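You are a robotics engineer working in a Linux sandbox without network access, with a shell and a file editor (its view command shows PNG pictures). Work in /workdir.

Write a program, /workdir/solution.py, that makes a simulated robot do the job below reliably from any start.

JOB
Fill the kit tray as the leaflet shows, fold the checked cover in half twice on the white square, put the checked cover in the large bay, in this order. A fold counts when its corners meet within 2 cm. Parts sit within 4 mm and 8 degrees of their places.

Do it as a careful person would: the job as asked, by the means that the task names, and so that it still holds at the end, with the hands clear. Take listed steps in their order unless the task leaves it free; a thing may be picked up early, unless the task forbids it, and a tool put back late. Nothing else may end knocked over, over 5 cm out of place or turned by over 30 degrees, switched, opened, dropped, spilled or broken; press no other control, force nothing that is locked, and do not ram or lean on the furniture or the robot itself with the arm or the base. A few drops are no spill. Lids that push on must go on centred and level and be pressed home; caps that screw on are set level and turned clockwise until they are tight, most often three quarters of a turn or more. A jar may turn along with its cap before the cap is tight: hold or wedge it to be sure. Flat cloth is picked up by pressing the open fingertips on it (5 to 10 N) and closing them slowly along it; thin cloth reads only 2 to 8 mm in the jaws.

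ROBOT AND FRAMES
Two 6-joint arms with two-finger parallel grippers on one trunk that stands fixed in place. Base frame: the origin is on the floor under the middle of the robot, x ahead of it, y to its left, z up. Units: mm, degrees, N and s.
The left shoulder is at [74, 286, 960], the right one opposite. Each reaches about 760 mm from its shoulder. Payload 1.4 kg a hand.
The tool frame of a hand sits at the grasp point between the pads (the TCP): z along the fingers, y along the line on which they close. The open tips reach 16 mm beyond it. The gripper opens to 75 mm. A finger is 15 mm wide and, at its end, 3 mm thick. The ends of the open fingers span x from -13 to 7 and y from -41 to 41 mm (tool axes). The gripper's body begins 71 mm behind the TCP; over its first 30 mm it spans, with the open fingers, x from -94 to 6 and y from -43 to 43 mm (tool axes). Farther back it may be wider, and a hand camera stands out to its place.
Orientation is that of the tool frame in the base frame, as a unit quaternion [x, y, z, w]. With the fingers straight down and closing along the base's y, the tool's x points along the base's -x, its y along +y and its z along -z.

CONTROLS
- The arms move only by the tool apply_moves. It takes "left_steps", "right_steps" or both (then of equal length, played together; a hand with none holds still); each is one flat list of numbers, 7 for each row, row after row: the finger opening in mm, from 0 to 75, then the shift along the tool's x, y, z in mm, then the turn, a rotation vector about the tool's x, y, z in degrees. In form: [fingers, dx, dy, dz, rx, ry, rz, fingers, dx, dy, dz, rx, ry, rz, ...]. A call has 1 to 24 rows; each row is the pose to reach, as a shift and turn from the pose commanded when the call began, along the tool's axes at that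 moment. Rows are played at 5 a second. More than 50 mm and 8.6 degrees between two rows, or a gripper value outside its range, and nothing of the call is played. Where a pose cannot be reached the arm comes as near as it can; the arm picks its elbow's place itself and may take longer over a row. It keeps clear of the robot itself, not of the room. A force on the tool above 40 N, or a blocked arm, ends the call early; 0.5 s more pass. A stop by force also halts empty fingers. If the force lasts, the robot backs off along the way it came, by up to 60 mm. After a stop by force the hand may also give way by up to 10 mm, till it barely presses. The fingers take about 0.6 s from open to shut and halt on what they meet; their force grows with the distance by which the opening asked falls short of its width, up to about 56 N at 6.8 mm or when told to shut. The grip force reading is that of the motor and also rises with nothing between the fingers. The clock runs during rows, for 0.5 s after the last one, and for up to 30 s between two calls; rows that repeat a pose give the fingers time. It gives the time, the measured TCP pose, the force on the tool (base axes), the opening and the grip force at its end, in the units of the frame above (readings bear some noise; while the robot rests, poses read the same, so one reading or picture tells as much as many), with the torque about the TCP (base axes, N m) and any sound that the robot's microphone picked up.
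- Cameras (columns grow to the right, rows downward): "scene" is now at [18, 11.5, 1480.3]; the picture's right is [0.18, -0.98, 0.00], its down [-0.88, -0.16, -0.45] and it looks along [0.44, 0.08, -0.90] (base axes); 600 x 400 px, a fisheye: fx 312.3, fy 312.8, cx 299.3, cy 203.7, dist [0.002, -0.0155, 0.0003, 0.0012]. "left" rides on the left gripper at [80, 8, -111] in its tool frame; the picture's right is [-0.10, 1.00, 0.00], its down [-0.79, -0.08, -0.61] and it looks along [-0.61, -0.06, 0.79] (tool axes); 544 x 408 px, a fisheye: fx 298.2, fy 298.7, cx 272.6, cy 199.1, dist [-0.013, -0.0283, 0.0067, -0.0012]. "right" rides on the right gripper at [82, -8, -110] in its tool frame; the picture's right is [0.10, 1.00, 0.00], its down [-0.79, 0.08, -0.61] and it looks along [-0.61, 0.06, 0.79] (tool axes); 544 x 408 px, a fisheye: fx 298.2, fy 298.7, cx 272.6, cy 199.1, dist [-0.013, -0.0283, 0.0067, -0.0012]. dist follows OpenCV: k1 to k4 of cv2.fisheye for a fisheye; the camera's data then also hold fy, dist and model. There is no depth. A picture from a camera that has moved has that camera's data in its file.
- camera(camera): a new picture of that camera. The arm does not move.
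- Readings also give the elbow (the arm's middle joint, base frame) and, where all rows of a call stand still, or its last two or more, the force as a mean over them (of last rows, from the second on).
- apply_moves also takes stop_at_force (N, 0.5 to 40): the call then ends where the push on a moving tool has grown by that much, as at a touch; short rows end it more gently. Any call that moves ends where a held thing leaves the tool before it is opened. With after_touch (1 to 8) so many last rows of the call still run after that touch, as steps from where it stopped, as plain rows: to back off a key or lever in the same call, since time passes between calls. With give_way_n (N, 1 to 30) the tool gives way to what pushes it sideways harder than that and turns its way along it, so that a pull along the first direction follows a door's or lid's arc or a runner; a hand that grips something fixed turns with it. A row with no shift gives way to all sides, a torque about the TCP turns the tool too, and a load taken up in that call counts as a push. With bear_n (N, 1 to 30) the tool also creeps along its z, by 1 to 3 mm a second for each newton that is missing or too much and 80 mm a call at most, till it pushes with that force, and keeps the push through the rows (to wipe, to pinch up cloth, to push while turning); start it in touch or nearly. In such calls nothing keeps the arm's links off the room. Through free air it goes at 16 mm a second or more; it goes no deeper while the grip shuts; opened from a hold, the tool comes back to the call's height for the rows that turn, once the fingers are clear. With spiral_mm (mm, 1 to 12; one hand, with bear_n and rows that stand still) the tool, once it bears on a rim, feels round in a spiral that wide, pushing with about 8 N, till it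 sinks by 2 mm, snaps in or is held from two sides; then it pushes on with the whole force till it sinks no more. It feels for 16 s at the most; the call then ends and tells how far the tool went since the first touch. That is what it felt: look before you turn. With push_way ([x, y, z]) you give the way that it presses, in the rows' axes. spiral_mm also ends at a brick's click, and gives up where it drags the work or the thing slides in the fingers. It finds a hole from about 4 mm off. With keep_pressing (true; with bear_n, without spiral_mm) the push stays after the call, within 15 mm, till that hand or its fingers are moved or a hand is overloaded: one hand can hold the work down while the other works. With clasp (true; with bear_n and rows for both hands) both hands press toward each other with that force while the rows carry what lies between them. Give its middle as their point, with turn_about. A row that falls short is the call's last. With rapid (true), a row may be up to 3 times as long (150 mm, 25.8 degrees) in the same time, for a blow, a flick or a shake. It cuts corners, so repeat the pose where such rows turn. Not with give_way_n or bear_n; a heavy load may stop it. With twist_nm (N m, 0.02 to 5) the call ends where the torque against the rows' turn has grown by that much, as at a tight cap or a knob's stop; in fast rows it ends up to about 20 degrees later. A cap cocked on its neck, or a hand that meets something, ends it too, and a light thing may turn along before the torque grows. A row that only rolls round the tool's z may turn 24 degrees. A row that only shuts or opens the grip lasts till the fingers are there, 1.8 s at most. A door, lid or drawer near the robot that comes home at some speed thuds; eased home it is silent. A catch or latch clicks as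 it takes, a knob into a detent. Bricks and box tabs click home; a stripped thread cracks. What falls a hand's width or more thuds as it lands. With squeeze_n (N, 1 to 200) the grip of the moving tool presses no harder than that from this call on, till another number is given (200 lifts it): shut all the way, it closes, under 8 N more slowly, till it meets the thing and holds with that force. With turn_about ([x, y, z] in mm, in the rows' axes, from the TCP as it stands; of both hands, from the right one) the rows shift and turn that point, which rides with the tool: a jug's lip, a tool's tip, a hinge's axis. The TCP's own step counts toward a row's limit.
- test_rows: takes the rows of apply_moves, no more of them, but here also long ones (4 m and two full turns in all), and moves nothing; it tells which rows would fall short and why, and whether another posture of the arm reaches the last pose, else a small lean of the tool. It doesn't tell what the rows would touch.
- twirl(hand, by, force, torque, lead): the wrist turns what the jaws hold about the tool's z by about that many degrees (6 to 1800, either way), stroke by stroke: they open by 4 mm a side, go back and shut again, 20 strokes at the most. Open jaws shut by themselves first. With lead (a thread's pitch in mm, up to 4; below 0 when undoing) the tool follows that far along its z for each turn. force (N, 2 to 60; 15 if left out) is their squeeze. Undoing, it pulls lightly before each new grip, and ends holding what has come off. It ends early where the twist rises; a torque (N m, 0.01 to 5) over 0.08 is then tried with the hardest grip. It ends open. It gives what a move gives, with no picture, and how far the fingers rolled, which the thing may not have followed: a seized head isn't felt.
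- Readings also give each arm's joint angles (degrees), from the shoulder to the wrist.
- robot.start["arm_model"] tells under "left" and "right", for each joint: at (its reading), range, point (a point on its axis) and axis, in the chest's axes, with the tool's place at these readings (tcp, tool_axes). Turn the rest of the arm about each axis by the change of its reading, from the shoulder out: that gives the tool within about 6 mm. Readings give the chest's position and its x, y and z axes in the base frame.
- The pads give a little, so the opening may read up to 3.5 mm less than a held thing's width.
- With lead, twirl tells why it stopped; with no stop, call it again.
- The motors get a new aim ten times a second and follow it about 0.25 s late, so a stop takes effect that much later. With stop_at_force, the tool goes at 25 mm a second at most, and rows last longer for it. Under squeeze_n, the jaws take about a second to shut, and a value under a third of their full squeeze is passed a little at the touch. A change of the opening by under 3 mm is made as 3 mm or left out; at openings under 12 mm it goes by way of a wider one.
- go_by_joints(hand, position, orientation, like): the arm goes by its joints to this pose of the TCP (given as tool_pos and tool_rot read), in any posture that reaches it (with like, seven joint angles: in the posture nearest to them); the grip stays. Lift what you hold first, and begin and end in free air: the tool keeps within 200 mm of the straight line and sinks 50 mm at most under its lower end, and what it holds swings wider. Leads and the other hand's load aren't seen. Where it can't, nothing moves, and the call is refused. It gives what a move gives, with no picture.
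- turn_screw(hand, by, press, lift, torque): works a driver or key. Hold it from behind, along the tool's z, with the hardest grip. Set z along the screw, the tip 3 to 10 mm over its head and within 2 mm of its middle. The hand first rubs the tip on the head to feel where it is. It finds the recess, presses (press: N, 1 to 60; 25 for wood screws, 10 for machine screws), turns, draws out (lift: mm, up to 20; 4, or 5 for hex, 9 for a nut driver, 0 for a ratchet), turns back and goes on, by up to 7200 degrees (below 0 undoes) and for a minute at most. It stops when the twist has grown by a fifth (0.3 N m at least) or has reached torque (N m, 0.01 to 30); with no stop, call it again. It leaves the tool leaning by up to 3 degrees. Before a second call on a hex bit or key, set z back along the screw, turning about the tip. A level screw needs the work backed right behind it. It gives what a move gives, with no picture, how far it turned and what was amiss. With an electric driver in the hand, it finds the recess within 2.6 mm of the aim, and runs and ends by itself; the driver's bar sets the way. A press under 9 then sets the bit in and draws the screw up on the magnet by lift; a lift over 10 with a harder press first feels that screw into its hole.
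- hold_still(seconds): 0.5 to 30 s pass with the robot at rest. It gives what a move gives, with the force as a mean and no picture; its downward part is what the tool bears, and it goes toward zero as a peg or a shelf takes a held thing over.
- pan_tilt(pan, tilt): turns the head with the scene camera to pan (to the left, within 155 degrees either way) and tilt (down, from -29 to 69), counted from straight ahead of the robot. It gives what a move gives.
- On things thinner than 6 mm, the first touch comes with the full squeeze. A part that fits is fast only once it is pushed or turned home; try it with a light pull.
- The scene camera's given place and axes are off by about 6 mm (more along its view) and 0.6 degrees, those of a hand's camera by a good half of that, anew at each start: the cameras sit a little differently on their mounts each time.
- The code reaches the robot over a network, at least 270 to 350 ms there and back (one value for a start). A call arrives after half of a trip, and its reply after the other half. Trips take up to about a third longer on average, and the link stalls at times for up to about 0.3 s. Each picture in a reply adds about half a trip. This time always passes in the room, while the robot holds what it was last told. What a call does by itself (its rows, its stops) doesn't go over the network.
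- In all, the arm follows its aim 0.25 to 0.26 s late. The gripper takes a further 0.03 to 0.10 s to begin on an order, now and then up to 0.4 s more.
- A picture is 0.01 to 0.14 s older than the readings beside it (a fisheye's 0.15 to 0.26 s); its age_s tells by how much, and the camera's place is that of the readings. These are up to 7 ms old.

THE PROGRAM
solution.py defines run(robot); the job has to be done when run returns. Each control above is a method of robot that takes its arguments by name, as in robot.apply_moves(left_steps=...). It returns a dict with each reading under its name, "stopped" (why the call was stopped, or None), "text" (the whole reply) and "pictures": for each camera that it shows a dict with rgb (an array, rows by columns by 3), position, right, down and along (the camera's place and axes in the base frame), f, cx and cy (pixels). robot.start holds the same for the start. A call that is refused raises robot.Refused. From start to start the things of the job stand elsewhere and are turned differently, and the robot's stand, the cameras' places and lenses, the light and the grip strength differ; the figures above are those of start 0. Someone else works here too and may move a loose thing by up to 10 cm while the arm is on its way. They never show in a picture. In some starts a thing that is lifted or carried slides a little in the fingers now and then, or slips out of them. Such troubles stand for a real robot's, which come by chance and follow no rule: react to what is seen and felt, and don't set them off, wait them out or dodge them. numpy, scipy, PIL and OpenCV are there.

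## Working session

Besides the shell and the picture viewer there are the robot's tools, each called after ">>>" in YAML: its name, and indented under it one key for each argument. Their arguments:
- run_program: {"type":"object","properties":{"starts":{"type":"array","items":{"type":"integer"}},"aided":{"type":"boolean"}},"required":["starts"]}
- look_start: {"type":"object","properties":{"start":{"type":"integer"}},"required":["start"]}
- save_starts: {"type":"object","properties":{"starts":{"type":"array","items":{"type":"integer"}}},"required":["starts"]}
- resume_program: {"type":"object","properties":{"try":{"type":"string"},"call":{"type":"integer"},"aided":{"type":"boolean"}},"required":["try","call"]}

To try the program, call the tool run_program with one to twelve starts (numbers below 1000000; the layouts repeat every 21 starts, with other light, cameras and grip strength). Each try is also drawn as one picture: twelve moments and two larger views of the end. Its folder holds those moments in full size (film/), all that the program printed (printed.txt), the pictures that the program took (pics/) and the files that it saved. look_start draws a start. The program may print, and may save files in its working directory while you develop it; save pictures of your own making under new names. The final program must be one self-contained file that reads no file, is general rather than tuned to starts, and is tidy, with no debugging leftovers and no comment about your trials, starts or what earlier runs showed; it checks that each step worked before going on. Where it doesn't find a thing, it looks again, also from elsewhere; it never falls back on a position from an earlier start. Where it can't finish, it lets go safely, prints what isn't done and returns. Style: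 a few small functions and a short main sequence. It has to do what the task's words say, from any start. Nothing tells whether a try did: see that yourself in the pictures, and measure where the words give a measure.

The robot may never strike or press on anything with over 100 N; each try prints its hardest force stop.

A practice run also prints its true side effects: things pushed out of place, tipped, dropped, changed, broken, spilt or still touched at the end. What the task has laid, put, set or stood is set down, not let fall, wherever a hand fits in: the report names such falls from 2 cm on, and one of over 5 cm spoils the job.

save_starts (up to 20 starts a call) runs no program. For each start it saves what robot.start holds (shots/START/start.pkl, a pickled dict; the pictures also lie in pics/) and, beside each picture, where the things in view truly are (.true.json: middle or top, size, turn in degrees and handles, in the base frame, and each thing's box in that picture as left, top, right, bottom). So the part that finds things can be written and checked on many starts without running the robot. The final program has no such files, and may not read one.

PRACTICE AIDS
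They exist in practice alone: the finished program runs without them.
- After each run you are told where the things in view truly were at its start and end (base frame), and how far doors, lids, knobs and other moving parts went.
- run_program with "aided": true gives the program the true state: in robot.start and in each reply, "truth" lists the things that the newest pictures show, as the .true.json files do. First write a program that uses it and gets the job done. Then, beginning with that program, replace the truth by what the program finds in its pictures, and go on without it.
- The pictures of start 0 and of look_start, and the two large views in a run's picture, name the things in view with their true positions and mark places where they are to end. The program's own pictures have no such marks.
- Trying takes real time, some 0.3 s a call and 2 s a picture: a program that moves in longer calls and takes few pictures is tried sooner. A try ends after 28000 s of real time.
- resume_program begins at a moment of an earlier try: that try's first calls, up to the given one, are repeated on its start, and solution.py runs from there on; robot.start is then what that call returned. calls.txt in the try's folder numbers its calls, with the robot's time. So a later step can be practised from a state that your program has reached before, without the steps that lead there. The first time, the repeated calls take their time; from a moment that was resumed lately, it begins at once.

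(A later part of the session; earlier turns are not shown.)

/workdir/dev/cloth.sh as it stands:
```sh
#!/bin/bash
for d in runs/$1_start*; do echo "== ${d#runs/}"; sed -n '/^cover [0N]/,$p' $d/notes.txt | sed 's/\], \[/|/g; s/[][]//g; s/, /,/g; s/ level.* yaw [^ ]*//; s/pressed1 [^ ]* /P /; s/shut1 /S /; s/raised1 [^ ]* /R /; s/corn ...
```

```bash
cd /workdir; cat /tmp/variants; dev/cloth.sh 162 | uniq | sed 's/ offset.*//; /^cover 0/d' | cut -c1-200
```

```text
[dict(open2=66.,amount2=34.),dict(open2=56.,amount2=28.,inset2=56)]
== 162_start42
cover 1 162,316 0.89 -68,27 -37,17|-8,18  strip@115shut2 1.9 bare 0.00 0.03 span 3 over k-tip 38,4,8|68,-2,-18|61,-4,-18 
cover 2 155,172 0.89 -60,32 -14,7|-21,1|12,3 max 33 top 43 
pinch off -0.1 w 2.6 -17,5|-18,3|14,8 max 33 low3 -17,5|-17,2|15,8 max 33 bare 0.00 0.01 w 2.6 along 84,25 peek3 -19,5|-15,4|15,7 max 34 ## 169 take_stack>settle>move>follow>play stopped in row 3 (rig
bare 0.00 0.01 k2-tip 20,-10,8 held3 -18,4|-14,5|15,7 max 33 shut3 3.2 hang3 -7,-7|-6,-4|9,13 max 31 laid3 -12,5|-9,6|18,4 max 32 
=> -12,12|-10,16|15,3 max 30 top 47
== 162_start43
cover 1 149,305 0.91 -74,17 -4,4|-4,4  strip@113shut2 2.9 bare 0.00 -0.01 span 3 over k-tip 44,-18,10|51,-22,4|51,-23,-12 
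cover 2 152,154 0.90 -69,26 -5,1|-5,0|2,0 max 8 top 36 
pinch off 5.0 w 2.7 -3,2|-1,3|6,3 max 9 low3 -3,2|0,2|7,2 max 10 bare 0.00 -0.03 w 2.5 along 70,32 peek3 -3,2|2,4|8,3 max 11 bare 0.00 -0.07 k2-tip 39,-22,12 held3 0,6|2,8|8,6 max 10 shut3 4.2 hang3 6
=> 2,9|0,9|6,5 max 10 top 45
== 162_start44
cover 1 148,307 0.89 -19,-5 0,5|-3,4  strip@115shut2 2.2 bare 0.00 0.02 span 3 over k-tip 53,-17,5|57,-22,-3|59,-23,-12 
cover 2 152,158 0.89 -12,25 -5,0|1,8|-1,1 max 11 top 36 
pinch off 4.8 w 9.9 -4,0|2,9|0,2 max 12 low3 -5,0|2,10|1,3 max 13 bare 0.00 0.02 w 3.5 along 67,35 peek3 -6,1|5,11|1,3 max 15 bare 0.00 0.02 k2-tip 47,-25,13 held3 -4,2|0,12|-1,6 max 13 shut3 4.2 hang
=> -1,2|0,15|-2,7 max 15 top 41
== 162_start47
cover 1 152,310 0.88 -69,23 5,6|-2,5  strip@116shut2 2.0 bare 0.00 0.00 span 3 over k-tip 50,-12,2|48,-18,3|51,-16,-12 
cover 2 152,160 0.91 -61,28 -4,-1|12,10|3,-1 max 20 top 21 
pinch off 1.2 w 4.8 -4,-1|17,12|4,0 max 25 low3 -4,-1|12,8|1,-2 max 18 bare 1.00 -0.67 Looking again: not all layers of the cover came up.
pinch off 0.5 w 5.4 -2,0|9,4|3,-1 max 12 low3 -2,1|8,5|1,0 max 11 bare 0.00 -0.06 w 5.4 along 78,30 peek3 -2,2|8,5|0,0 max 11 bare 0.00 -0.10 k2-tip 18,-28,17 held3 2,6|10,5|2,1 max 11 shut3 4.1 hang3
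=> 6,3|11,4|2,3 max 12 top 32
== 162_start50
cover 1 145,305 0.88 -16,23 4,4|-4,3  strip@118shut2 2.6 bare 0.00 0.04 span 3 over k-tip 52,-18,9|54,-19,7|62,-19,-11 
cover 2 149,152 0.90 -2,21 -5,0|3,7|-4,0 max 11 top 28 
pinch off 9.7 w 3.8 -5,0|0,-1|-1,2 max 7 low3 -2,1|0,0|-2,1 max 5 bare 0.00 0.02 w 3.8 along 64,31 peek3 3,3|-1,2|-4,2 max 8 bare 0.31 -0.06 k2-tip 41,-9,2 held3 4,-1|3,2|-4,2 max 26 Looking again: no
pinch off 0.7 w 4.8 2,5|1,5|-4,2 max 7 low3 2,5|1,5|-4,2 max 7 bare 0.00 0.03 w 4.8 along 57,29 peek3 2,4|2,5|-4,2 max 7 bare 0.78 -0.38 k2-tip 20,-30,-17 held3 3,4|4,42|-4,5 max 45 Looking again: not
pinch off -0.7 w 5.1 0,4|10,28|-3,6 max 31 low3 0,3|7,20|-3,5 max 22 bare 0.00 0.03 w 5.1 along 61,22 peek3 2,4|12,18|-3,6 max 22 bare 0.49 -0.16 k2-tip 13,-17,13 held3 7,0|18,15|1,3 max 27 Looking ag
pinch off -0.6 w 6.1 4,6|29,34|9,17 max 45 low3 0,4|36,33|12,15 max 49 bare 0.10 0.03 w 5.1 along 53,18 peek3 -2,3|41,36|14,15 max 55 bare 0.00 0.03 k2-tip 16,1,-2 held3 -5,-13|42,18|8,-1 max 56 shut3
STOPPED the cover does not lie in the bay
== 162_start51
cover 1 164,321 0.88 -72,26 -26,21|-3,21  strip@117shut2 2.9 bare 0.00 0.06 span 3 over k-tip 29,-14,16|58,-9,-7|57,-9,-16 
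cover 2 159,167 0.85 -64,20 -5,18|-25,-13|3,1 max 37 top 35 
pinch off 6.1 w 4.4 -6,18|-21,-13|4,2 max 34 low3 -5,18|-24,-12|3,1 max 36 bare 0.00 0.05 w 4.2 along 75,16 peek3 -4,19|-29,-10|-2,1 max 38 bare 0.00 0.06 k2-tip 20,-6,3 held3 -4,13|-24,-12|-2,0 max 4
=> 35,212|-27,1|-5,5 max 220 top 56
== 162_start52
cover 1 148,308 0.88 -24,25 6,4|-3,3  strip@113shut2 2.9 bare 0.00 0.06 span 3 over k-tip 54,-12,7|59,-19,1|61,-16,-12 
cover 2 151,154 0.89 -20,27 -4,-1|0,4|-1,-3 max 8 top 28 
pinch off 6.1 w 4.3 -5,-2|1,1|0,-3 max 8 low3 -3,-1|2,4|-1,-2 max 8 bare 0.00 0.05 w 3.2 along 68,34 peek3 -3,-1|1,4|-2,-2 max 8 bare 0.00 0.06 k2-tip 45,-20,12 held3 -1,1|3,7|-2,1 max 8 shut3 4.0 han
=> 1,0|5,9|-2,1 max 11 top 29
== 162_start53
cover 1 158,313 0.89 -37,20 2,-11|-35,-14  strip@116shut2 1.9 bare 0.00 0.07 span 3 over k-tip 50,0,-3|53,-15,0|56,-8,-12 
cover 2 162,166 0.88 -30,32 -36,-17|0,13|-1,-7 max 47 top 27 
pinch off 1.1 w 4.2 -37,-18|5,17|0,-6 max 55 low3 -36,-19|4,17|-1,-6 max 54 bare 0.00 0.06 w 3.8 along 84,27 peek3 -40,-17|5,17|-1,-6 max 56 ## 168 take_stack>settle>move>follow>play stopped in row 4 
bare 0.44 -0.15 k2-tip 19,-12,8 held3 -37,-20|5,16|-2,-4 max 56 Looking again: not all layers of the cover came up.
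## 192 step>take_stack>pinch_edge>gather>play stopped in row 5 (left hand): the force on the tool passed its limit at 40 N (the readings 
pinch off -2.1 w 3.8 -33,-24|1,20|-1,-4 max 56 low3 -34,-24|-1,18|-1,-4 max 53 bare 0.00 0.07 w 3.8 along 69,21 peek3 -36,-22|0,18|-2,-5 max 54 k2-tip 19,-7,-19 held3 -47,-36|-7,24|-2,2 max 72 Looking
STOPPED the cover does not lie in the bay
== 162_start59
cover 1 149,307 0.90 -29,22 6,2|-5,2  strip@114shut2 2.3 bare 0.00 0.05 span 3 over k-tip 64,-19,6|60,-23,4|61,-10,-12 
cover 2 152,155 0.91 -28,26 -5,0|8,-7|2,-13 max 15 top 24 
pinch off 1.3 w 3.9 -5,0|9,-9|4,-12 max 17 low3 -4,0|4,-9|-2,-13 max 13 bare 0.00 0.02 w 3.9 along 80,26 peek3 -5,0|2,-9|-8,-13 max 15 bare 0.00 0.02 k2-tip 26,-11,6 held3 -4,0|6,-6|-8,-12 max 16 shut
=> -2,0|3,-4|-11,-8 max 15 top 44
== 162_start60
cover 1 147,306 0.88 0,24 6,5|-4,4  strip@129shut2 1.5 bare 0.00 0.03 Looking again: the end of the cover is not in the hand.
cover 1 148,303 0.88 -6,26 4,4|-4,3  strip@156shut2 2.3 bare 0.00 0.04 span 3 over k-tip 101,174,-12|41,1,-9|67,-8,-12 
cover None 169,245 0.65 -1,51 
cover None 168,245 0.65 -1,51 
cover None 169,245 0.65 -1,51 
STOPPED the cover does not lie folded twice
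== 162_start61
cover 1 152,305 0.90 -22,14 1,5|-5,5  strip@115shut2 2.1 bare 0.00 0.04 span 3 over k-tip 54,-16,10|56,-15,4|56,-20,-13 
cover 2 154,158 0.89 -8,27 -5,2|4,5|3,4 max 10 top 43 
pinch off -4.2 w 3.0 -4,3|6,7|6,6 max 11 low3 -4,3|6,7|6,6 max 11 bare 0.00 0.01 w 2.8 along 80,32 peek3 -5,2|7,8|6,6 max 14 bare 0.00 0.00 k2-tip 27,-27,17 held3 -1,4|6,10|6,8 max 12 shut3 3.9 hang3 
=> 0,3|-1,12|0,8 max 13 top 42
== 162_start62
cover 1 148,306 0.91 -22,22 4,2|-4,2  strip@113shut2 2.4 bare 0.00 0.01 span 3 over k-tip 57,-13,3|58,-20,3|60,-17,-13 
cover 2 153,156 0.90 -13,23 -6,-2|11,11|2,-2 max 22 top 29 
pinch off 6.5 w 3.3 -6,-2|12,15|1,-1 max 25 low3 -5,-2|8,14|-2,-2 max 21 bare 0.00 -0.02 w 3.3 along 76,29 peek3 -5,-2|8,13|-4,-2 max 20 bare 0.69 -0.45 k2-tip 28,-18,12 held3 -2,-8|10,16|-4,0 max 38 
pinch off 2.1 w 7.8 -3,1|15,23|-3,1 max 29 low3 -3,1|13,21|-3,1 max 26 bare 0.00 -0.02 w 4.2 along 75,24 peek3 -6,0|14,22|-2,2 max 30 ## 196 take_stack>settle>move>follow>play stopped in row 3 (right 
bare 0.00 -0.03 k2-tip 26,-18,16 held3 -2,3|17,19|-2,1 max 29 shut3 3.9 hang3 2,1|18,20|-2,0 max 28 laid3 1,1|25,8|-2,2 max 28 
=> 1,2|20,19|-3,6 max 28 top 30
```

```bash
cd /workdir; cat src/h_cloth.py 2>/dev/null || ls; cat dev/full.sh
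```

```text
# ---------------------------------------------------------------- moves on cloth

def tip_pose(spot, r):
    """The tool's pose, turned by r, at which the lowest part of the shut fingertips is at spot."""
    return spot - np.clip(-40 * r[..., 2:, 0], -7, 7) * r[..., 0] - 15.5 * r[..., 2], r


def pad_pose(spot, r, opening=0.0):
    """The tool's pose, rolled on its side by r, at which the end of the lower pad is at spot."""
    return spot - 15.5 * r[:, 2] + np.sign(r[2, 1]) * r[:, 1] * opening / 2, r


def rolled(way, roll, tilt):
    """The hand with its camera toward the robot, tilted outward, and rolled so that its fingers lean toward way."""
    return turn(np.cross(way, UP) * roll) @ facing(heading(way) - 90 * np.sign(way[1]), tilt)


def leaning(arm, p, r):
    """The joint angles for the pose, leant outward about the fingertips no more than the arm's reach needs."""
    way = heading(p - arm.base)
    rs = about(2, way) @ about(1, -np.arange(0, 56, 2)) @ about(2, -way) @ r
    qs = arm.angles(p + 15.5 * (r - rs)[..., 2], rs)
    return qs[in_range(qs, 4).argmax()]


def between(keys, step):
    """Rows at most step apart on the straight lines through the keys."""
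    keys = np.array(keys, float)
    return [row for a, b in zip(keys, keys[1:]) for row in np.linspace(a, b, int(norm(b - a) / step) + 2)[1:]]


def trace(arm, poses, opening=None, rest=1):
    arm.follow([leaning(arm, *pose) for pose in poses], opening, rest, learn=False)


def carry(poses, step, rest=2):
    """Take the hands, in step with each other, in straight lines to their poses."""
    count = max(len(arm.line(*pose, step)) for arm, pose in poses.items())
    aims = {arm: arm.aims([arm.angles(*x) for x in arm.line(*pose, count=count)]) for arm, pose in poses.items()}
    play({arm: rows + rows[-1:] * rest for arm, rows in aims.items()}, {})


def hover(cover, poses, opening):
    """Bring the open hands over their poses, and see that the cover is still there."""
    for arm, (p, r) in list(poses.items())[::-1]:
        arm.travel(leaning(arm, p + 55 * UP, r), opening=opening)
    if cover.moved(arm.bench.look(park=False)):
        raise Trouble('the cover has been moved')


def press(poses, force):
    """Come down from the hover and press the fingertips on the cloth. Gives the aims that keep them pressed."""
    carry({arm: (p + 14 * UP, r) for arm, (p, r) in poses.items()}, 15)
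    aims = {}
    for arm, (p, r) in poses.items():
        arm.settle(p + 7 * UP, r, 1.5, 2)
        path = [arm.angles(p + height * UP, r) for height in (3, 1, 0)]
        rows = arm.aims(path)
        aims[arm] = rows + [rows[-1] + share * strain(path[-1], -force * UP) for share in (0.5, 1, 1)]
    play(aims, {})
    return {arm: rows[-1] for arm, rows in aims.items()}


def close_slowly(aims, width=0.0):
    """Close the fingers to width while the arms keep their aims; cloth that gives makes the robot stop on the way."""
    for _ in range(4):
        start = max(min(arm.width, arm.opening) for arm in aims)
        widths = np.maximum(width, np.arange(start - 4, min(start, width) - 12, -4))
        if not play({arm: [aim] * len(widths) for arm, aim in aims.items()}, dict.fromkeys(aims, widths))['stopped']:
            break


def holding(arms):
    return all(0.8 < arm.width < 12 for arm in arms)


def let_go(arms):
    """Open the upright fingers by and by and draw them up out of the cloth."""
    poses = {arm: arm.pose() for arm in arms}
    play({arm: arm.aims([leaning(arm, p + height * UP, r) for height in (0, 0, 1, 5, 20, 45, 85, 85)])
          for arm, (p, r) in poses.items()}, {arm: [arm.width + gap for gap in (4, 10, 18, 22)] for arm in arms})


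def gather(arm, p, r, toward, opening, amount, force, shove=0.0):
    """Press the open fingertips on all layers, and draw the one toward the other so that a low tent rises between."""
    press({arm: (p, r)}, force)
    q = arm.angles(p, r)
    moving = arm.angles(p + 20 * toward, r) - q
    extra = arm.friction(q, np.where(abs(moving) > 0.5, np.sign(moving), arm.way)) + strain(q, shove * toward - force * UP)
    for _ in range(3):
        shut = np.minimum(min(amount, opening), np.arange(opening - min(arm.width, opening) + 4, amount + 12, 4))
        if not play({arm: [arm.angles(p + toward * s / 2, r) + extra for s in shut]}, {arm: opening - shut})['stopped']:
            break
    stands, axes = arm.pose()
    return toward * (toward @ (stands + 15.5 * axes[:, 2] - p - 15.5 * r[:, 2]))


def slide_under(arm, mouth, way, r, opening):
    """Slide the lower finger along the table into the tent's mouth."""
    def pose(ahead, height):
        return pad_pose(mouth + ahead * way + height * UP, r, opening)
    trace(arm, [pose(-30, height) for height in (38, 26, 14)])
    arm.settle(*pose(-22, 6), 1.5, 3)
    trace(arm, [pose(-22, height) for height in (2, -2, -6)], rest=2)
    NOTE('pre2', arm)
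    level = (arm.pose()[0] - pose(-22, 0)[0])[2]
    trace(arm, [pose(ahead, level - P.bear2) for ahead in np.arange(-18, DEPTH + 4, 4)], rest=4)


def shut_on(arm, spot, r):
    """Shut the rolled hand so that the upper finger comes down on the lower one, which rises to spot."""
    widths = np.linspace(arm.opening, 0, 9)[1:]
    aims = arm.aims([arm.angles(*pad_pose(spot - 10 * UP * width / arm.opening, r, width)) for width in widths])
    play({arm: aims}, {arm: widths})
    close_slowly({arm: aims[-1]})
    return holding([arm])


def slide_out(arm, way, reach):
    """Open the rolled hand and draw its lower finger out from under the cloth, toward way by reach at most."""
    p, r = arm.pose()
    steps = [(0, 0, 6), (0, -2, 12), (0, -3, 18), (.1, -3, 22), (.3, -2, 22), (.55, 1, 22), (.8, 9, 22), (1, 35, 22),
             (1, 80, 22)]
    trace(arm, [pad_pose(p + 15.5 * r[:, 2] + share * reach * way + height * UP, r, width - 2)
                for share, height, width in steps], [width for *_, width in steps])


# ---------------------------------------------------------------- the first fold

def holds(arm, spots, ridges):
    """Ways to pinch up a ridge at the first spot and take it through the others: cost, poses and joint angles.

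    The hand leans outward no more than the arm's reach needs; at the first spot its jaws are level and square."""
    skew, flip = np.array(list(product(range(-24, 25, 12), (0, 180)))).T[..., None, None]
    spots, leans, aloft = np.array(spots)[:, None], np.arange(0, 53, 4), np.arange(len(spots))[:, None] > 0
    yaw = np.array(ridges)[:, None] + flip + skew * aloft
    way = np.where(aloft, heading(spots - arm.base), yaw)
    p, r = tip_pose(spots, about(2, way) @ about(1, -leans) @ about(2, -way) @ facing(yaw))
    qs = arm.angles(p + 4 * UP, r)
    usable = in_range(qs, 4) & (aloft | (qs[..., 2] > 45))
    found = []
    for k in np.flatnonzero(usable.any(2).all(1)):
        least = k, np.arange(len(spots)), usable[k].argmax(1)
        slant = leans[least[2]]
        if abs(np.diff(qs[least], axis=0)).max() < 120 and all(arm.reaches(q) and arm.room(q, 40.0) > 1 for q in qs[least]):
            found.append(((skew[k].item() / 12) ** 2 + (slant[0] / 25) ** 2 + (slant.max() / 40) ** 2,
                          list(zip(p[least], r[least])), [arm.balls(q) for q in qs[least]]))
    return found


def plan_first_fold(bench, grips):
    """The cost and the poses by which both hands take the cover up across its middle and trail it down double."""
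    ridge, span, plans = heading(grips[0] - grips[1]), norm(grips[0] - grips[1]), [(np.inf, None)]
    for x, aside in product((365, 385, 345, 325, 305), (20, -10)):
        if x < bench.square[0] - 105 or x + 175 > bench.leaflet[0] + LEAFLET[0, 0]:
            continue
        options = []
        for arm, grip, side in zip(bench.arms, grips, (1, -1)):
            end = at([x - 68, bench.square[1] + aside + side * span / 2])
            run = [end + [ahead, 0, height] for ahead, height in ((232, 166), (180, 135), (128, 105), (0, 6))]
            options.append(holds(arm, [grip, grip + 168 * UP, *run], [ridge] * 2 + [90] * 4))
        plans += [(a[0] + b[0] + abs(x - 365) / 60 + (aside < 0) * 0.3, dict(zip(bench.arms, (a[1], b[1]))))
                  for a, b in product(*options) if all(gap_between(*pair) > 22 for pair in zip(a[2], b[2]))]
    return min(plans, key=lambda plan: plan[0])


def side_grips(cover):
    """Where to pinch the flat cover: just inside the middles of its left and right edge."""
    a, b, c, d = max((np.roll(cover.corners, k, 0) for k in range(4)), key=lambda k: (k[1] - k[0])[0])
    left = unit(c + d - a - b)
    return [cover.crossing(middle - 40 * out, out) - P.inset1 * out for middle, out in (((c + d) / 2, left), ((a + b) / 2, -left))]


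def drag_nearer(bench, cover):
    """Draw the flat cover by its near right corner toward the right arm."""
    arm, corner = bench.arms[1], min(cover.corners, key=lambda corner: corner[0] + corner[1])
    shift = at([255, bench.square[1] - 155]) - corner
    spot = corner + 40 * unit(cover.middle - corner)
    p, r = upright(arm, spot, unit(spot - arm.base))
    hover(cover, {arm: (p, r)}, 0.0)
    press({arm: (p, r)}, 5.0)
    path = [arm.angles(spot, r) for spot in between([p, p + shift], 6)]
    play({arm: [aim + strain(q, -5 * UP + 2 * unit(shift)) for aim, q in zip(arm.aims(path), path)]}, {})
    NOTE('dragged', arm)
    trace(arm, [(arm.pose()[0] + height * UP, r) for height in (0, 3, 8, 20, 45, 80)])


def centred(arm, cover, p, r):
    """The pose, shifted along the jaws to where the hovering hand's camera shows that spot of the cover."""
    return p + cover.offset(arm.look(), p + 15.5 * r[:, 2]) @ r[:, 1] * r[:, 1], r


def raise_ridge(arm, p, r):
    """Press the open fingertips on the flat cover, push up a low ridge between them and ease off."""
    aims = press({arm: (p, r)}, P.force1)
    NOTE('pressed1', arm)
    close_slowly(aims, P.mid1)
    NOTE('tent1', arm)
    arm.move(p + P.up1 * UP, r, 2, rest=2, learn=False)


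def fold_first(cover, grips, plan):
    """The left hand, which can stand upright at both grips, raises the ridges; both hands take them up."""
    grip, lifted, start, *run = [dict(zip(plan, poses)) for poses in zip(*plan.values())]
    left, right = plan
    hover(cover, grip, P.open1)
    grip = {arm: centred(arm, cover, *pose) for arm, pose in grip.items()}
    NOTE('offset', None, d=[grip[arm][0] - plan[arm][0][0] for arm in plan])
    right.park()
    poses = [tip_pose(grips[1], facing(heading(grips[1] - grips[0]), tilt)) for tilt in range(0, 21, 4)]
    p, r = next((pose for pose in poses if left.room(left.angles(pose[0] + 4 * UP, pose[1])) > 1), poses[-1])
    hover(cover, {left: (p, r)}, P.open1)
    raise_ridge(left, *centred(left, cover, p, r))
    trace(left, [(left.pose()[0] + height * UP, r) for height in (4, 12, 30, 55)])
    for arm, (p, r) in grip.items():
        arm.travel(leaning(arm, p + 55 * UP, r), opening=P.open1)
    raise_ridge(left, *grip[left])
    p, r = grip[right]
    right.move(p + 14 * UP, r, 15)
    right.settle(p + P.up1 * UP, r, 1.5, 3)
    NOTE('up1', list(plan)[0])
    close_slowly({arm: solve(*arm.sent) for arm in plan})
    held = holding(plan)
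    NOTE('shut1', list(plan)[0], w=[arm.width for arm in plan])
    if held:
        carry({arm: (p + 30 * UP, r) for arm, (p, r) in grip.items()}, 10)
        NOTE('raised1', list(plan)[0])
        held = holding(plan)
    if held:
        carry(lifted, 13, rest=3)
        NOTE('lifted1', list(plan)[0])
        carry(start, 25, rest=5)
        NOTE('run1', list(plan)[0])
        for poses in run:
            carry(poses, 12, rest=2 * (poses is run[-1]))
            NOTE('run1', list(plan)[0])
    else:
        carry({arm: (p + 5 * UP, r) for arm, (p, r) in grip.items()}, 10)
    let_go(plan)
    NOTE('run1', list(plan)[0])


# ---------------------------------------------------------------- the second fold and the way to the bay

DEPTH = 18.0  # how far in from its end the folded cover is gripped


def far_side(cover):
    """The folded cover's far left and far right corner, where its edges lie open, and the way out to that side."""
    near, far = (sorted(pair, key=lambda corner: -corner[1])
                 for pair in cover.corners[cover.corners[:, 0].argsort()].reshape(2, 2, 3))
    return far[0], far[1], np.cross(UP, unit(far[1] - far[0] + near[1] - near[0]))


def least_tilt(arm, keys, way):
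    """The outward tilt at which the rolled hand best reaches all keys (spot, roll)."""
    def misfit(tilt):
        qs = [arm.angles(*pad_pose(spot, rolled(way, roll, tilt), 30.0)) for spot, roll in keys]
        return sum(not arm.reaches(q, margin) for q in qs for margin in (-4, 0, 3, 6))
    return min(range(0, 41, 4), key=misfit)


def sweep(arm, keys, way, tilt, step=9.0, rest=1):
    """Take the shut fingertips through the keys (spot, roll)."""
    rows = between([(*spot, roll * 2) for spot, roll in keys], step)
    trace(arm, [pad_pose(row[:3], rolled(way, row[3] / 2, tilt)) for row in rows], rest=rest)


def raise_tent(arm, cover, mouth, way, out):
    """Leave a low tent in the strip's end, that runs from mouth along way. Gives where its mouth has come to be."""
    p, r = upright(arm, mouth + DEPTH * way + 2 * UP, way)
    hover(cover, {arm: (p, r)}, P.open2)
    aside = gather(arm, p, r, -out, P.open2, P.amount2, P.force2)
    arm.move(p + aside + 9 * UP, r, rest=2)
    trace(arm, [(p + aside + height * UP, r) for height in (12, 20, 35, 55, 80)])
    return mouth + aside


def left_lying(arm, origin, way, out, aheads, asides):
    """The share of the table, so far ahead of origin and so far aside, on which the hand's camera sees cloth."""
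    view, spots = arm.look(), origin + np.outer(aheads, way) + np.outer(asides, out)[:, None]
    NOTE('bare', arm, view=view, spots=spots)
    return cloth_share(view, spots)


def end_of(cover, side, inset):
    """A point on the cover's left (1) or right (-1) end, inset from its far side, the way in and the way to that side."""
    left, right, out = far_side(cover)
    way = side * np.cross(out, UP)
    return cover.crossing((left + right) / 2 - inset * out, -way), way, out


def fold_second(bench, cover):
    """Take the strip's left end by a tent, draw it clear of the tray and turn it over onto the right end."""
    arm = bench.arms[0]
    mouth, way, out = end_of(cover, 1, P.inset2)
    end = end_of(cover, -1, P.inset2)[0]
    pull = max(0.0, bench.square[1] - 45 - end[1])
    tilt = least_tilt(arm, [(mouth - 20 * way + 5 * UP, 60), (mouth + (DEPTH - pull) * way + 15 * UP, 50),
                            (end - (DEPTH + pull) * way + 14 * UP, -50)], way)
    mouth = raise_tent(arm, cover, mouth, way, out)
    hand, grip = rolled(way, 60, tilt), mouth + DEPTH * way
    NOTE('tent2', arm, tilt=tilt, mouth=mouth)
    arm.travel(leaning(arm, *pad_pose(mouth - 30 * way + 50 * UP, hand, 40.0)), opening=40.0)
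    slide_under(arm, mouth, way, hand, 40.0)
    shut_on(arm, grip + 15 * UP, hand)
    NOTE('shut2', arm)
    sweep(arm, [(grip + 15 * UP, 60), (grip + 30 * UP, 60)], way, tilt, rest=2)
    if left_lying(arm, grip, way, out, range(-16, -5, 2), range(-5, 16, 4)) > 0.2 or arm.width < P.thick2:
        sweep(arm, [(grip + 30 * UP, 60), (grip + 12 * UP, 60)], way, tilt)
        slide_out(arm, -way, 45)
        raise Trouble('the end of the cover is not in the hand')
    start = grip - pull * way + 30 * UP
    sweep(arm, [(grip + 30 * UP, 60), (start, 50)], way, tilt, rest=2)
    _, corner, out = far_side(Cover(bench.look(park=False), bench.square))
    goal = corner - (P.inset2 + P.span) * out + P.short * np.cross(UP, out) + P.land * UP
    NOTE('pulled', arm, goal=goal, start=start, span=P.span, corner=corner)
    keys = [(start + share * (goal - start) + height * UP + aside * out, roll) for share, height, aside, roll in P.arc]
    sweep(arm, keys, way, tilt)
    NOTE('over', arm)
    slide_out(arm, way, 45)


def upright(arm, spot, way):
    """The fingertips on spot with the jaws level, leaning along way no more than the arm's reach needs."""
    poses = [tip_pose(spot, facing(heading(way), tilt)) for tilt in range(0, 45, 4)]
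    return next((pose for pose in poses if arm.angles(*pose)[2] > 48), poses[-1])


def pinch_edge(arm, cover, near, way, out, inside):
    """Pinch the cover over its creased edge at near. Gives the hand's pose at the pinch."""
    opening = inside + 12
    p, r = tip_pose(near + (inside - opening / 2) * out + 1.5 * UP, facing(heading(-way), 25))
    r = turn(np.cross(out, UP) * np.degrees(P.drop / opening)) @ r
    hover(cover, {arm: (p, r)}, opening)
    aside = gather(arm, p, r, out, opening, opening + 8, P.force3, P.shove)
    NOTE('pinch3', arm, aside=aside @ out - opening / 2)
    return p + aside, r


def take_stack(bench, cover, extra):
    """The left hand lifts the stack's near right corner; the right one goes under its open end there and grips it.

    Gives where it grips, and the way in."""
    helper, arm = bench.arms
    mouth, way, out = end_of(cover, -1, 76)
    grip = end_of(cover, -1, P.reach3)[0] + P.depth3 * way
    inset = P.at + extra / 2
    near = cover.crossing(cover.crossing(mouth + 40 * way - 45 * out, -way) + inset * way, -out)
    p, r = pinch_edge(helper, cover, near, way, out, P.inside + extra)
    mouth = near + (p + 15.5 * r[:, 2] - near) @ out * out - inset * way

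    def pose(ahead, aside, height, twist=P.twist):
        hand = rolled(way, 60 - twist / 4, 0) @ about(2, twist)
        return pad_pose(mouth + ahead * way + aside * out + height * UP, hand, P.gap3)
    trace(helper, [(p + height * UP, r) for height in np.linspace(4, P.first, 4)], rest=2)
    arm.travel(leaning(arm, *pose(-40, 40, 65)), opening=P.gap3)
    arm.move(*pose(-40, 40, 25), rest=3)
    NOTE('low3', arm, mouth=mouth, way=way, out=out, w=helper.width, grip=grip)
    held = holding([helper]) and left_lying(arm, mouth, way, out, range(2, 23, 4), range(-22, -5, 4)) < 0.4
    if held:
        trace(helper, [(p + height * UP, r) for height in np.linspace(P.first + 4, P.lift, 5)], rest=2)
        NOTE('peek3', arm, mouth=mouth, way=way, out=out, w=helper.width, grip=grip)
        tilt = least_tilt(arm, [(grip + 20 * UP, 60)], way)
        arm.settle(*pose(-20, P.behind, 9), 1.5, 2)
        trace(arm, [pose(ahead, P.behind, 7) for ahead in np.arange(-16, 24, 4)], rest=2)
        NOTE('in3', arm)
        carry({helper: (p - P.pull * out + P.low * UP, r), arm: pose(22, 42, 10, 0)}, 4, rest=0)
        trace(arm, arm.line(*pad_pose(grip + P.slide3 * UP, rolled(way, 60, tilt), P.gap3), 5), rest=2)
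        NOTE('on3', arm)
        held = shut_on(arm, grip + P.rise3 * UP, rolled(way, 60, tilt))
        held = held and left_lying(arm, grip, way, out, range(-26, -9, 4), range(-38, 3, 5)) < 0.15
        NOTE('held3', arm)
        if not held:
            slide_out(arm, -way, 55)
    if not held:
        helper.move(p + 6 * UP, r, 6, rest=2, learn=False)
    let_go([helper])
    helper.park()
    if not held:
        raise Trouble('not all layers of the cover came up')
    return grip, way


def stow(bench, grip, way):
    """Lift the stack by its loose corners and trail it aslant into the bay."""
    arm = bench.arms[1]
    NOTE('shut3', arm)
    inward = np.array(P.inward)
    way = about(2, heading(inward) - 90) @ way
    keys = [(grip + ahead * way + height * UP, roll) for ahead, height, roll in P.up3]
    trace(arm, arm.line(*pad_pose(keys[0][0], rolled(way, keys[0][1], P.tilt3)), 8), rest=0)
    sweep(arm, keys, way, P.tilt3, 12, rest=2)
    NOTE('hang3', arm)
    way = about(2, bench.tray[2] + P.yaw) @ unit(inward)
    last = placed(BAY + [P.far3, P.left3, FLOOR], bench.tray)
    keys = [(last + ahead * way + height * UP, roll) for ahead, height, roll in P.lay]
    arm.follow([leaning(arm, *pose) for pose in arm.line(*pad_pose(keys[0][0], rolled(way, keys[0][1], P.tilt3)), 25)], rest=4)
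    NOTE('top3', arm)
    sweep(arm, keys[:4], way, P.tilt3)
    NOTE('mid3', arm)
    sweep(arm, keys[3:], way, P.tilt3)
    NOTE('laid3', arm)
    p, r = arm.pose()
    steps = [(0, 0, 6), (0, 0, 12), (0, 1, 18), (6, 6, 20), (14, 16, 20), (22, 30, 20), (30, 50, 20), (35, 90, 20)]
    trace(arm, [(p - back * way + height * UP, r) for back, height, _ in steps], [width for *_, width in steps])
#!/bin/bash
cd /workdir; cat src/z_main.py exp/common.py exp/clothlib.py exp/kitlib.py exp/full.py > /tmp/m.py; dev/build.sh /tmp/m.py; echo ${1:-0} > /tmp/variant
```

```bash
cd /workdir; cat src/z_main.py; cat exp/clothlib.py; cat exp/full.py
```

```text
# ---------------------------------------------------------------- the job

def find_fixtures(bench):
    for pan, tilt in ((0, 60), (0, 54), (-10, 64), (10, 57)):
        bench.robot.pan_tilt(pan=pan, tilt=tilt)
        bench.robot.hold_still(seconds=1)
        view = bench.look()
        try:
            tray, square, bench.leaflet = scan_table(view)
        except Trouble:
            continue
        bench.head_error, bench.tray, bench.square = level_head(view, tray, square)
        return
    raise Trouble('the tray or the white square is not in sight')


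def set_up(bench):
    for side in SHOULDER:
        Arm(bench.robot, side, bench).reset_aim()
    for arm in bench.arms:
        arm.park()
    find_fixtures(bench)
    for arm in bench.arms[::-1]:
        for _ in range(3):
            known = calibrate(arm, bench.tray)
            before, bench.tray = bench.tray, place_tray(bench.look())
            if known and norm(bench.tray - before) < 3:
                break
        else:
            raise Trouble(f'the {arm.side} arm could not be calibrated')


def keep_trying(step, tries, failure):
    """Repeat a step, which looks at how things stand and acts on it, until it finds nothing left to do."""
    troubles = []
    for count in range(tries):
        try:
            if step(count):
                return
        except Trouble as trouble:
            troubles.append(str(trouble))
            if troubles.count(troubles[-1]) > 3:
                raise
            print(f'Looking again: {trouble}.')
    raise Trouble(failure)


def fill_tray(bench):
    def step(_):
        bench.survey()
        part = next((part for part in bench.parts if not part.seated), None)
        if part:
            NOTE('part', bench, part=part)
            if part.foot is None:
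                search(bench, part)
            transfer(bench, part)
        return part is None
    keep_trying(step, 26, 'not all parts are in their seats')


def fold_cover(bench):
    def step(count):
        cover = Cover(bench.look(), bench.square)
        NOTE('cover', bench, cover=cover)
        if cover.folds() == 1:
            fold_second(bench, cover)
        elif cover.folds() == 0:
            grips = side_grips(cover)
            cost, plan = plan_first_fold(bench, grips)
            NOTE('cost', None, cost=cost)
            if not plan or cost > 3 and count == 0:
                drag_nearer(bench, cover)
            else:
                fold_first(cover, grips, plan)
        return cover.folds() == 2
    play({arm: [solve(*arm.sent)] for arm in bench.arms}, {}, squeeze_n=200)
    keep_trying(step, 8, 'the cover does not lie folded twice')


def stow_cover(bench):
    def step(count):
        view = bench.look()
        bench.tray = place_tray(view)
        if cloth_share(view, placed(patch(BAY + 15 * UP, 55, 5), bench.tray)) > 0.4:
            return True
        cover = Cover(view, bench.square)
        if cover.folds() == 2:
            stow(bench, *take_stack(bench, cover, (0, 8, 4, 12)[count % 4]))
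        return False
    keep_trying(step, 6, 'the cover does not lie in the bay')


def run(robot):
    bench = Bench(robot)
    steps = [('find the things', set_up), ('fill the tray', fill_tray), ('fold the cover', fold_cover),
             ('lay the cover in the bay', stow_cover)]
    try:
        while steps:
            steps[0][1](bench)
            steps.pop(0)
            NOTE('stage', bench, left=len(steps))
    except (Trouble, robot.Refused) as trouble:
        print(f'Stopped: {trouble}. Not done: ' + ', '.join(name for name, _ in steps) + '.')
    for arm in bench.arms:
        arm.park()
SHIFT=[0]; BENCH=[0]
class P:
    stop=''; watch=0
    inset1=19; open1=45.; mid1=18.; up1=4; force1=10.
    force2=22.; thick2=1.9; inset2=58; span=3; open2=66.; amount2=34.; bear2=2.5; short=12; land=14; arc=[(0, 0, 0, 50), (0.06, 2, 0, 37), (0.2, 21, 2, 6), (0.45, 25, 5, -50), (0.8, 27, 10, -50), (.95, 7, 6, -50), (1, 0, 0, -50)]
    inside=26; at=20; drop=3.5; force3=7; shove=2; lift=60; behind=16; pull=8; low=40; gap3=64.; twist=12; first=27
    reach3=44; depth3=26; slide3=10; rise3=19; tilt3=28; yaw=-22; far3=26; left3=-41; inward=[-41,53,0.]
    up3=[(0, 24, 52), (16, 55, 30), (50, 95, 12), (85, 140, 5), (95, 190, 0), (80, 245, 0)]
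    lay=[(185,235,0),(175,185,0),(145,155,0),(110,120,0),(70,80,5),(4,20,20),(0,14,30)]
def truth(robot,tag):
    r=shot(robot,'scene',what=tag); c=tlist(r,'checked cover')
    if not c: return np.zeros((4,3)),None
    return np.array(c[0]['own_corners'])+SHIFT[0],c[0]
def handshot(A,tag):
    return shot(A.robot,A.side,what=tag,qs=[B.q for B in A.bench.arms],force=A.force,apart=gap_between(*[B.balls(B.q,round(B.width)) for B in A.bench.arms]),campose=A.camera_pose(),pose=A.pose(),width=A.width)
def variant():
    import os
    n=int(open('/tmp/variant').read()) if os.path.exists('/tmp/variant') else 0
    open('/tmp/variant','w').write(str(n+1)); return n
def I(a): return np.round(a).astype(int).tolist()
def stack(k,c=None):
    "x,y of the corners relative to the far right one of the flat cover: top static, inner moved, outer moved"
    d=(k[[1,0,3]]-k[2])[:,:2]
    return '%s max %.0f'%(I(d),norm(k[:,None]-k).max())+(' top %d open %.2f'%(c['top_z']-740,c['lies_open']) if c else '')
def NOTE(tag,A,**kw):
    r=handshot(A,tag); c=tlist(r,'checked cover'); p,R=A.pose(); tip=p+15.5*R[:,2]
    LOG[-1]['kw']=kw
    k=np.array(c[0]['own_corners'])+SHIFT[0] if c else None
    if tag in('g3','tent3') and c: print(' ',tag,stack(k),end='')
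    if tag in('shut2','pulled','over','hang3','laid3') and c: print(' ',tag,A.width,'corners-tip',I((k-tip)[[0,3] if tag in('shut2','pulled') else [0,3,1,2]]),end='')
    if tag in('peek3','in3','on3','held3','shut3'): print(' ',tag,kw.get('w',A.width),stack(k) if c else '',I(k[2]-tip) if c and tag=='shut3' else '')
    if tag=='pinched' and c: print('corner err',I(kw['corner']-k[0]),'swing %.0f cost %.1f'%(kw['swing'],kw['cost']),A.width,end='')
    if tag=='fetched' and c: print(' fetched',A.width,stack(k),I(k[0]-tip))
    if tag=='in': print(' in',I(p-kw['aim'][0]),'lvl %.1f'%kw['level'],end='')
    if 'tilt' in kw: print(' tilt',kw['tilt'],end='')
    if tag=='pulled' and c: print(' goal-k',I((kw['goal']-k[[1,2]])[:,:2]))
def apply(v):
    print(v)
    for k,x in v.items(): setattr(P,k,staticmethod(x) if callable(x) else x)
_kit_note=NOTE
QUIET=[1]
def NOTE(tag,A,**kw):
    if tag=='arc':
        if P.watch:
            rows=between([(*spot,roll*2) for spot,roll in kw['keys']],9.)
            for part in np.array_split(np.array(rows),P.watch):
                trace(A,[pad_pose(row[:3],rolled(kw['way'],row[3]/2,kw['tilt'])) for row in part],rest=0)
                k,c=truth(A.robot,'arc'); tip=A.pose()[0]+15.5*A.pose()[1][:,2]
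                print('\n  tip',I(tip-at(kw['keys'][-1][0])),'roll',I(part[-1][3]/2),'k0,k3',I((k-tip*[1,1,0]-TABLE*UP)[[0,3]]),end='')
        return P.watch
    _full_note(tag,A,**kw)
    if tag==P.stop or tag=='cover' and P.stop=='two' and kw['cover'].folds()==2: raise Stop()
class Stop(Exception): pass
def _full_note(tag,A,**kw):
    if tag=='part': save_state(A.robot,A,kw['part'].name.split()[0],T=TT[0]) if kw['part'].name in('pincushion',) else 0; return
    if tag=='stage':
        name={3:'ready',2:'filled',1:'folded',0:'end'}[kw['left']]
        if name in('ready','end'):
            A.look(); r=shot(A.robot,'scene',what=name); b=tlist(r,'large bay')
            if b and name=='ready': TT[0]=np.array([*(np.array(b[0]['top'][:2])+[0,65]),0]); SHIFT[0]=(A.tray-TT[0])*[1,1,0]
            c=tlist(r,'checked cover')
            if b and c and name=='end': print('\n=>',stack(np.array(c[0]['own_corners']),c[0]),'in bay',I(np.array(c[0]['corners'])-b[0]['top']))
        if name!='end': print(); save_state(A.robot,A,name,T=TT[0])
    elif tag=='cover':
        c=kw['cover']; k,t=truth(A.robot,'cover')
        print('\ncover',c.folds(),I(c.sides),'%.2f'%c.filled,I((c.middle-at(A.square))[:2]),*([I((k[[0,1]]-k[[3,2]])[:,:2])] if c.folds()==1 else [stack(k,t)] if c.folds()==2 else []),end=' ')
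        if c.folds()==1: save_state(A.robot,A,'strip',T=TT[0])
        if c.folds()==1 and P.stop=='strip': raise Stop()
    elif tag=='check':
        p=kw['part']; LOG.append(dict(what=tag,side=A.side,pic=pic(kw['view']),name=p.name,foot=kw['seat'],up=UP,pose=A.pose()))
        c=[t for t in A.robot.truth or [] if t['name'].split()[-1]==p.name.split()[-1] and 'centre' in t]; c=min(c,key=lambda t:norm(t['centre']-p.foot)) if c else {}; print('',I(c.get('foot_top_z',[0])[0]),end='')
        print(' chk %.2f'%kw['score'],I(kw['off']),kw['count'],*([I(wrap(A.bench.tray[2]-90-p.lettering))] if p.labelled else []),end='')
    elif tag=='offset': print('offset',I(np.array(kw['d'])[:,:2]),end=' ')
    elif tag=='close':
        if kw['count']<50 or norm(kw['off'])>6: print(' close %.2f'%kw['score'],kw['count'],I(kw['off']),end='')
    elif tag=='miss':
        if norm(kw['miss'])>2.5: print(' MISS',I(kw['miss']),end='')
    elif tag=='cost': print('cost %.1f'%kw['cost'],end=' ')
    elif tag=='dragged': handshot(A,tag)
    elif tag=='bare': v=kw['view']; x=sample(v.red,v.project(kw['spots'])); print('bare %.2f %.2f'%((x<-.21).mean(),np.median(x)),end=' ')
    elif tag in('lifted1','run1'):
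        if P.watch:
            k,t=truth(A.robot,tag); handshot(A,tag); tips=np.array([B.pose()[0]+15.5*B.pose()[1][:,2] for B in A.bench.arms])
            print('\n',tag,[B.width for B in A.bench.arms],I(tips-TABLE*UP),I(k[[0,3,1,2]]-tips[[0,0,1,1]]*[1,1,0]-TABLE*UP),end=' ')
    elif tag=='pre2': handshot(A,tag)
    elif tag in('pressed1','tent1'): handshot(A,tag)
    elif tag in('up1',):
        for B in A.bench.arms: handshot(B,tag)
        print(tag,[B.width for B in A.bench.arms],I([(B.pose()[0]-tip_pose(TABLE*UP,B.pose()[1])[0])[2] for B in A.bench.arms]),end=' ')
    elif tag in('top3','mid3'): handshot(A,tag); truth(A.robot,tag)
    elif tag in('shut1','raised1'):
        for B in A.bench.arms: r=handshot(B,tag); LOG[-1]['kw']=kw
        c=tlist(r,'checked cover'); k=np.array(c[0]['own_corners'])+SHIFT[0] if c else np.zeros((4,3))
        tips=[B.pose()[0]+15.5*B.pose()[1][:,2] for B in A.bench.arms]
        print(tag,[B.width for B in A.bench.arms],'off',I([(norm(k[a]-t)-norm(k[b]-t))/2 for (a,b),t in zip(((0,3),(1,2)),tips)]),*(['level',F1([np.degrees(B.pose()[1][2,1]) for B in A.bench.arms]),'tilt',I([np.degrees(np.arccos(-B.pose()[1][2,2])) for B in A.bench.arms]),'yaw',I([heading(B.pose()[1][:,1])-90 for B in A.bench.arms])] if tag=='pressed1' else []),end=' ')
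    elif tag=='off': LOG[-1]['off']=kw; print(' |',*I(kw['off']),end='')
    elif tag=='released': print(' home',int(kw['home']),end='')
    elif QUIET[0] and tag in('mid3','in'): pass
    elif QUIET[0] and tag in('tent2','pulled','over','pinch3','low3','peek3','in3','on3','held3','hang3','laid3'):
        r=handshot(A,tag); LOG[-1]['kw']=kw
        c=tlist(r,'checked cover'); k=np.array(c[0]['own_corners']) if c else None
        if tag=='pinch3': print('\npinch off %.1f w'%kw['aside'],A.width,stack(k) if c else '',end=' ')
        if tag=='pulled': print('span %.0f'%kw['span'],'corner err',I((kw['corner']-k[[1,2]]-SHIFT[0])[:,:2]) if c else '',end=' ')
        if tag=='over' and c: print('over k-tip',I((k+SHIFT[0]-A.pose()[0]-15.5*A.pose()[1][:,2])[[0,3,2]]),end=' '); return
        if tag=='peek3': print('w',kw['w'],'along',I((kw['grip']-kw['mouth'])@np.array([kw['out'],kw['way']]).T),end=' ')
        if tag=='held3' and c: print('k2-tip',I(k[2]+SHIFT[0]-A.pose()[0]-15.5*A.pose()[1][:,2]),end=' ')
        if tag in('low3','peek3','held3','hang3','laid3','over') and c: print(tag,stack(k),end=' ')
        if tag in('low3','in3','on3'): print('gap %.0f'%LOG[-1]['apart'],end=' ')
    elif QUIET[0] and tag in('shut2','shut3'): r=handshot(A,tag); LOG[-1]['kw']=kw; print(tag,A.width,end=' ')
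    else: _kit_note(tag,A,**kw)
TT=[np.zeros(3)]
import builtins
def print(*a,**k):
    with open('notes.txt','a') as f: builtins.print(*a,**k,file=f)
    t=' '.join(map(str,a))
    if RESUMED[0]: builtins.print(*a,**k)
    elif any(w in t for w in('=>','STOPPED','again')): builtins.print(t.strip())
RESUMED=[0]
STAGES=dict(ready=1,pincushion=1,button=1,filled=2,strip=2,folded=3)
def run(robot):
  try:
    robot=Spy(robot); steps=[set_up,fill_tray,fold_cover,stow_cover]; first=0
    if robot.start['t']>1:
        RESUMED[0]=1
        run_,name,last,a=eval(open('/tmp/resume').read())[variant()]; a and apply(a)
        bench,X=load_state(robot,run_,name); TT[0]=X['T']; first=STAGES[name]
    else:
        bench=Bench(robot); last=4
        V=eval(open('/tmp/variants').read()) if __import__('os').path.exists('/tmp/variants') else [{}]
        apply(V[int(__import__('re').findall(r'\d+',__import__('os').getcwd())[-1])%len(V)] if 'start' in __import__('os').getcwd() else V[variant()%len(V)])
    BENCH[0]=bench
    try:
        for k in range(first,last):
            if k==1 and __import__('os').path.exists('/tmp/nokit'): continue
            steps[k](bench); NOTE('stage',bench,left=3-k)
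    except Stop: return
    except Trouble as e: print('\nSTOPPED',e)
    for A in bench.arms: A.park()
    print('calls',robot.n)
  finally: save()
```

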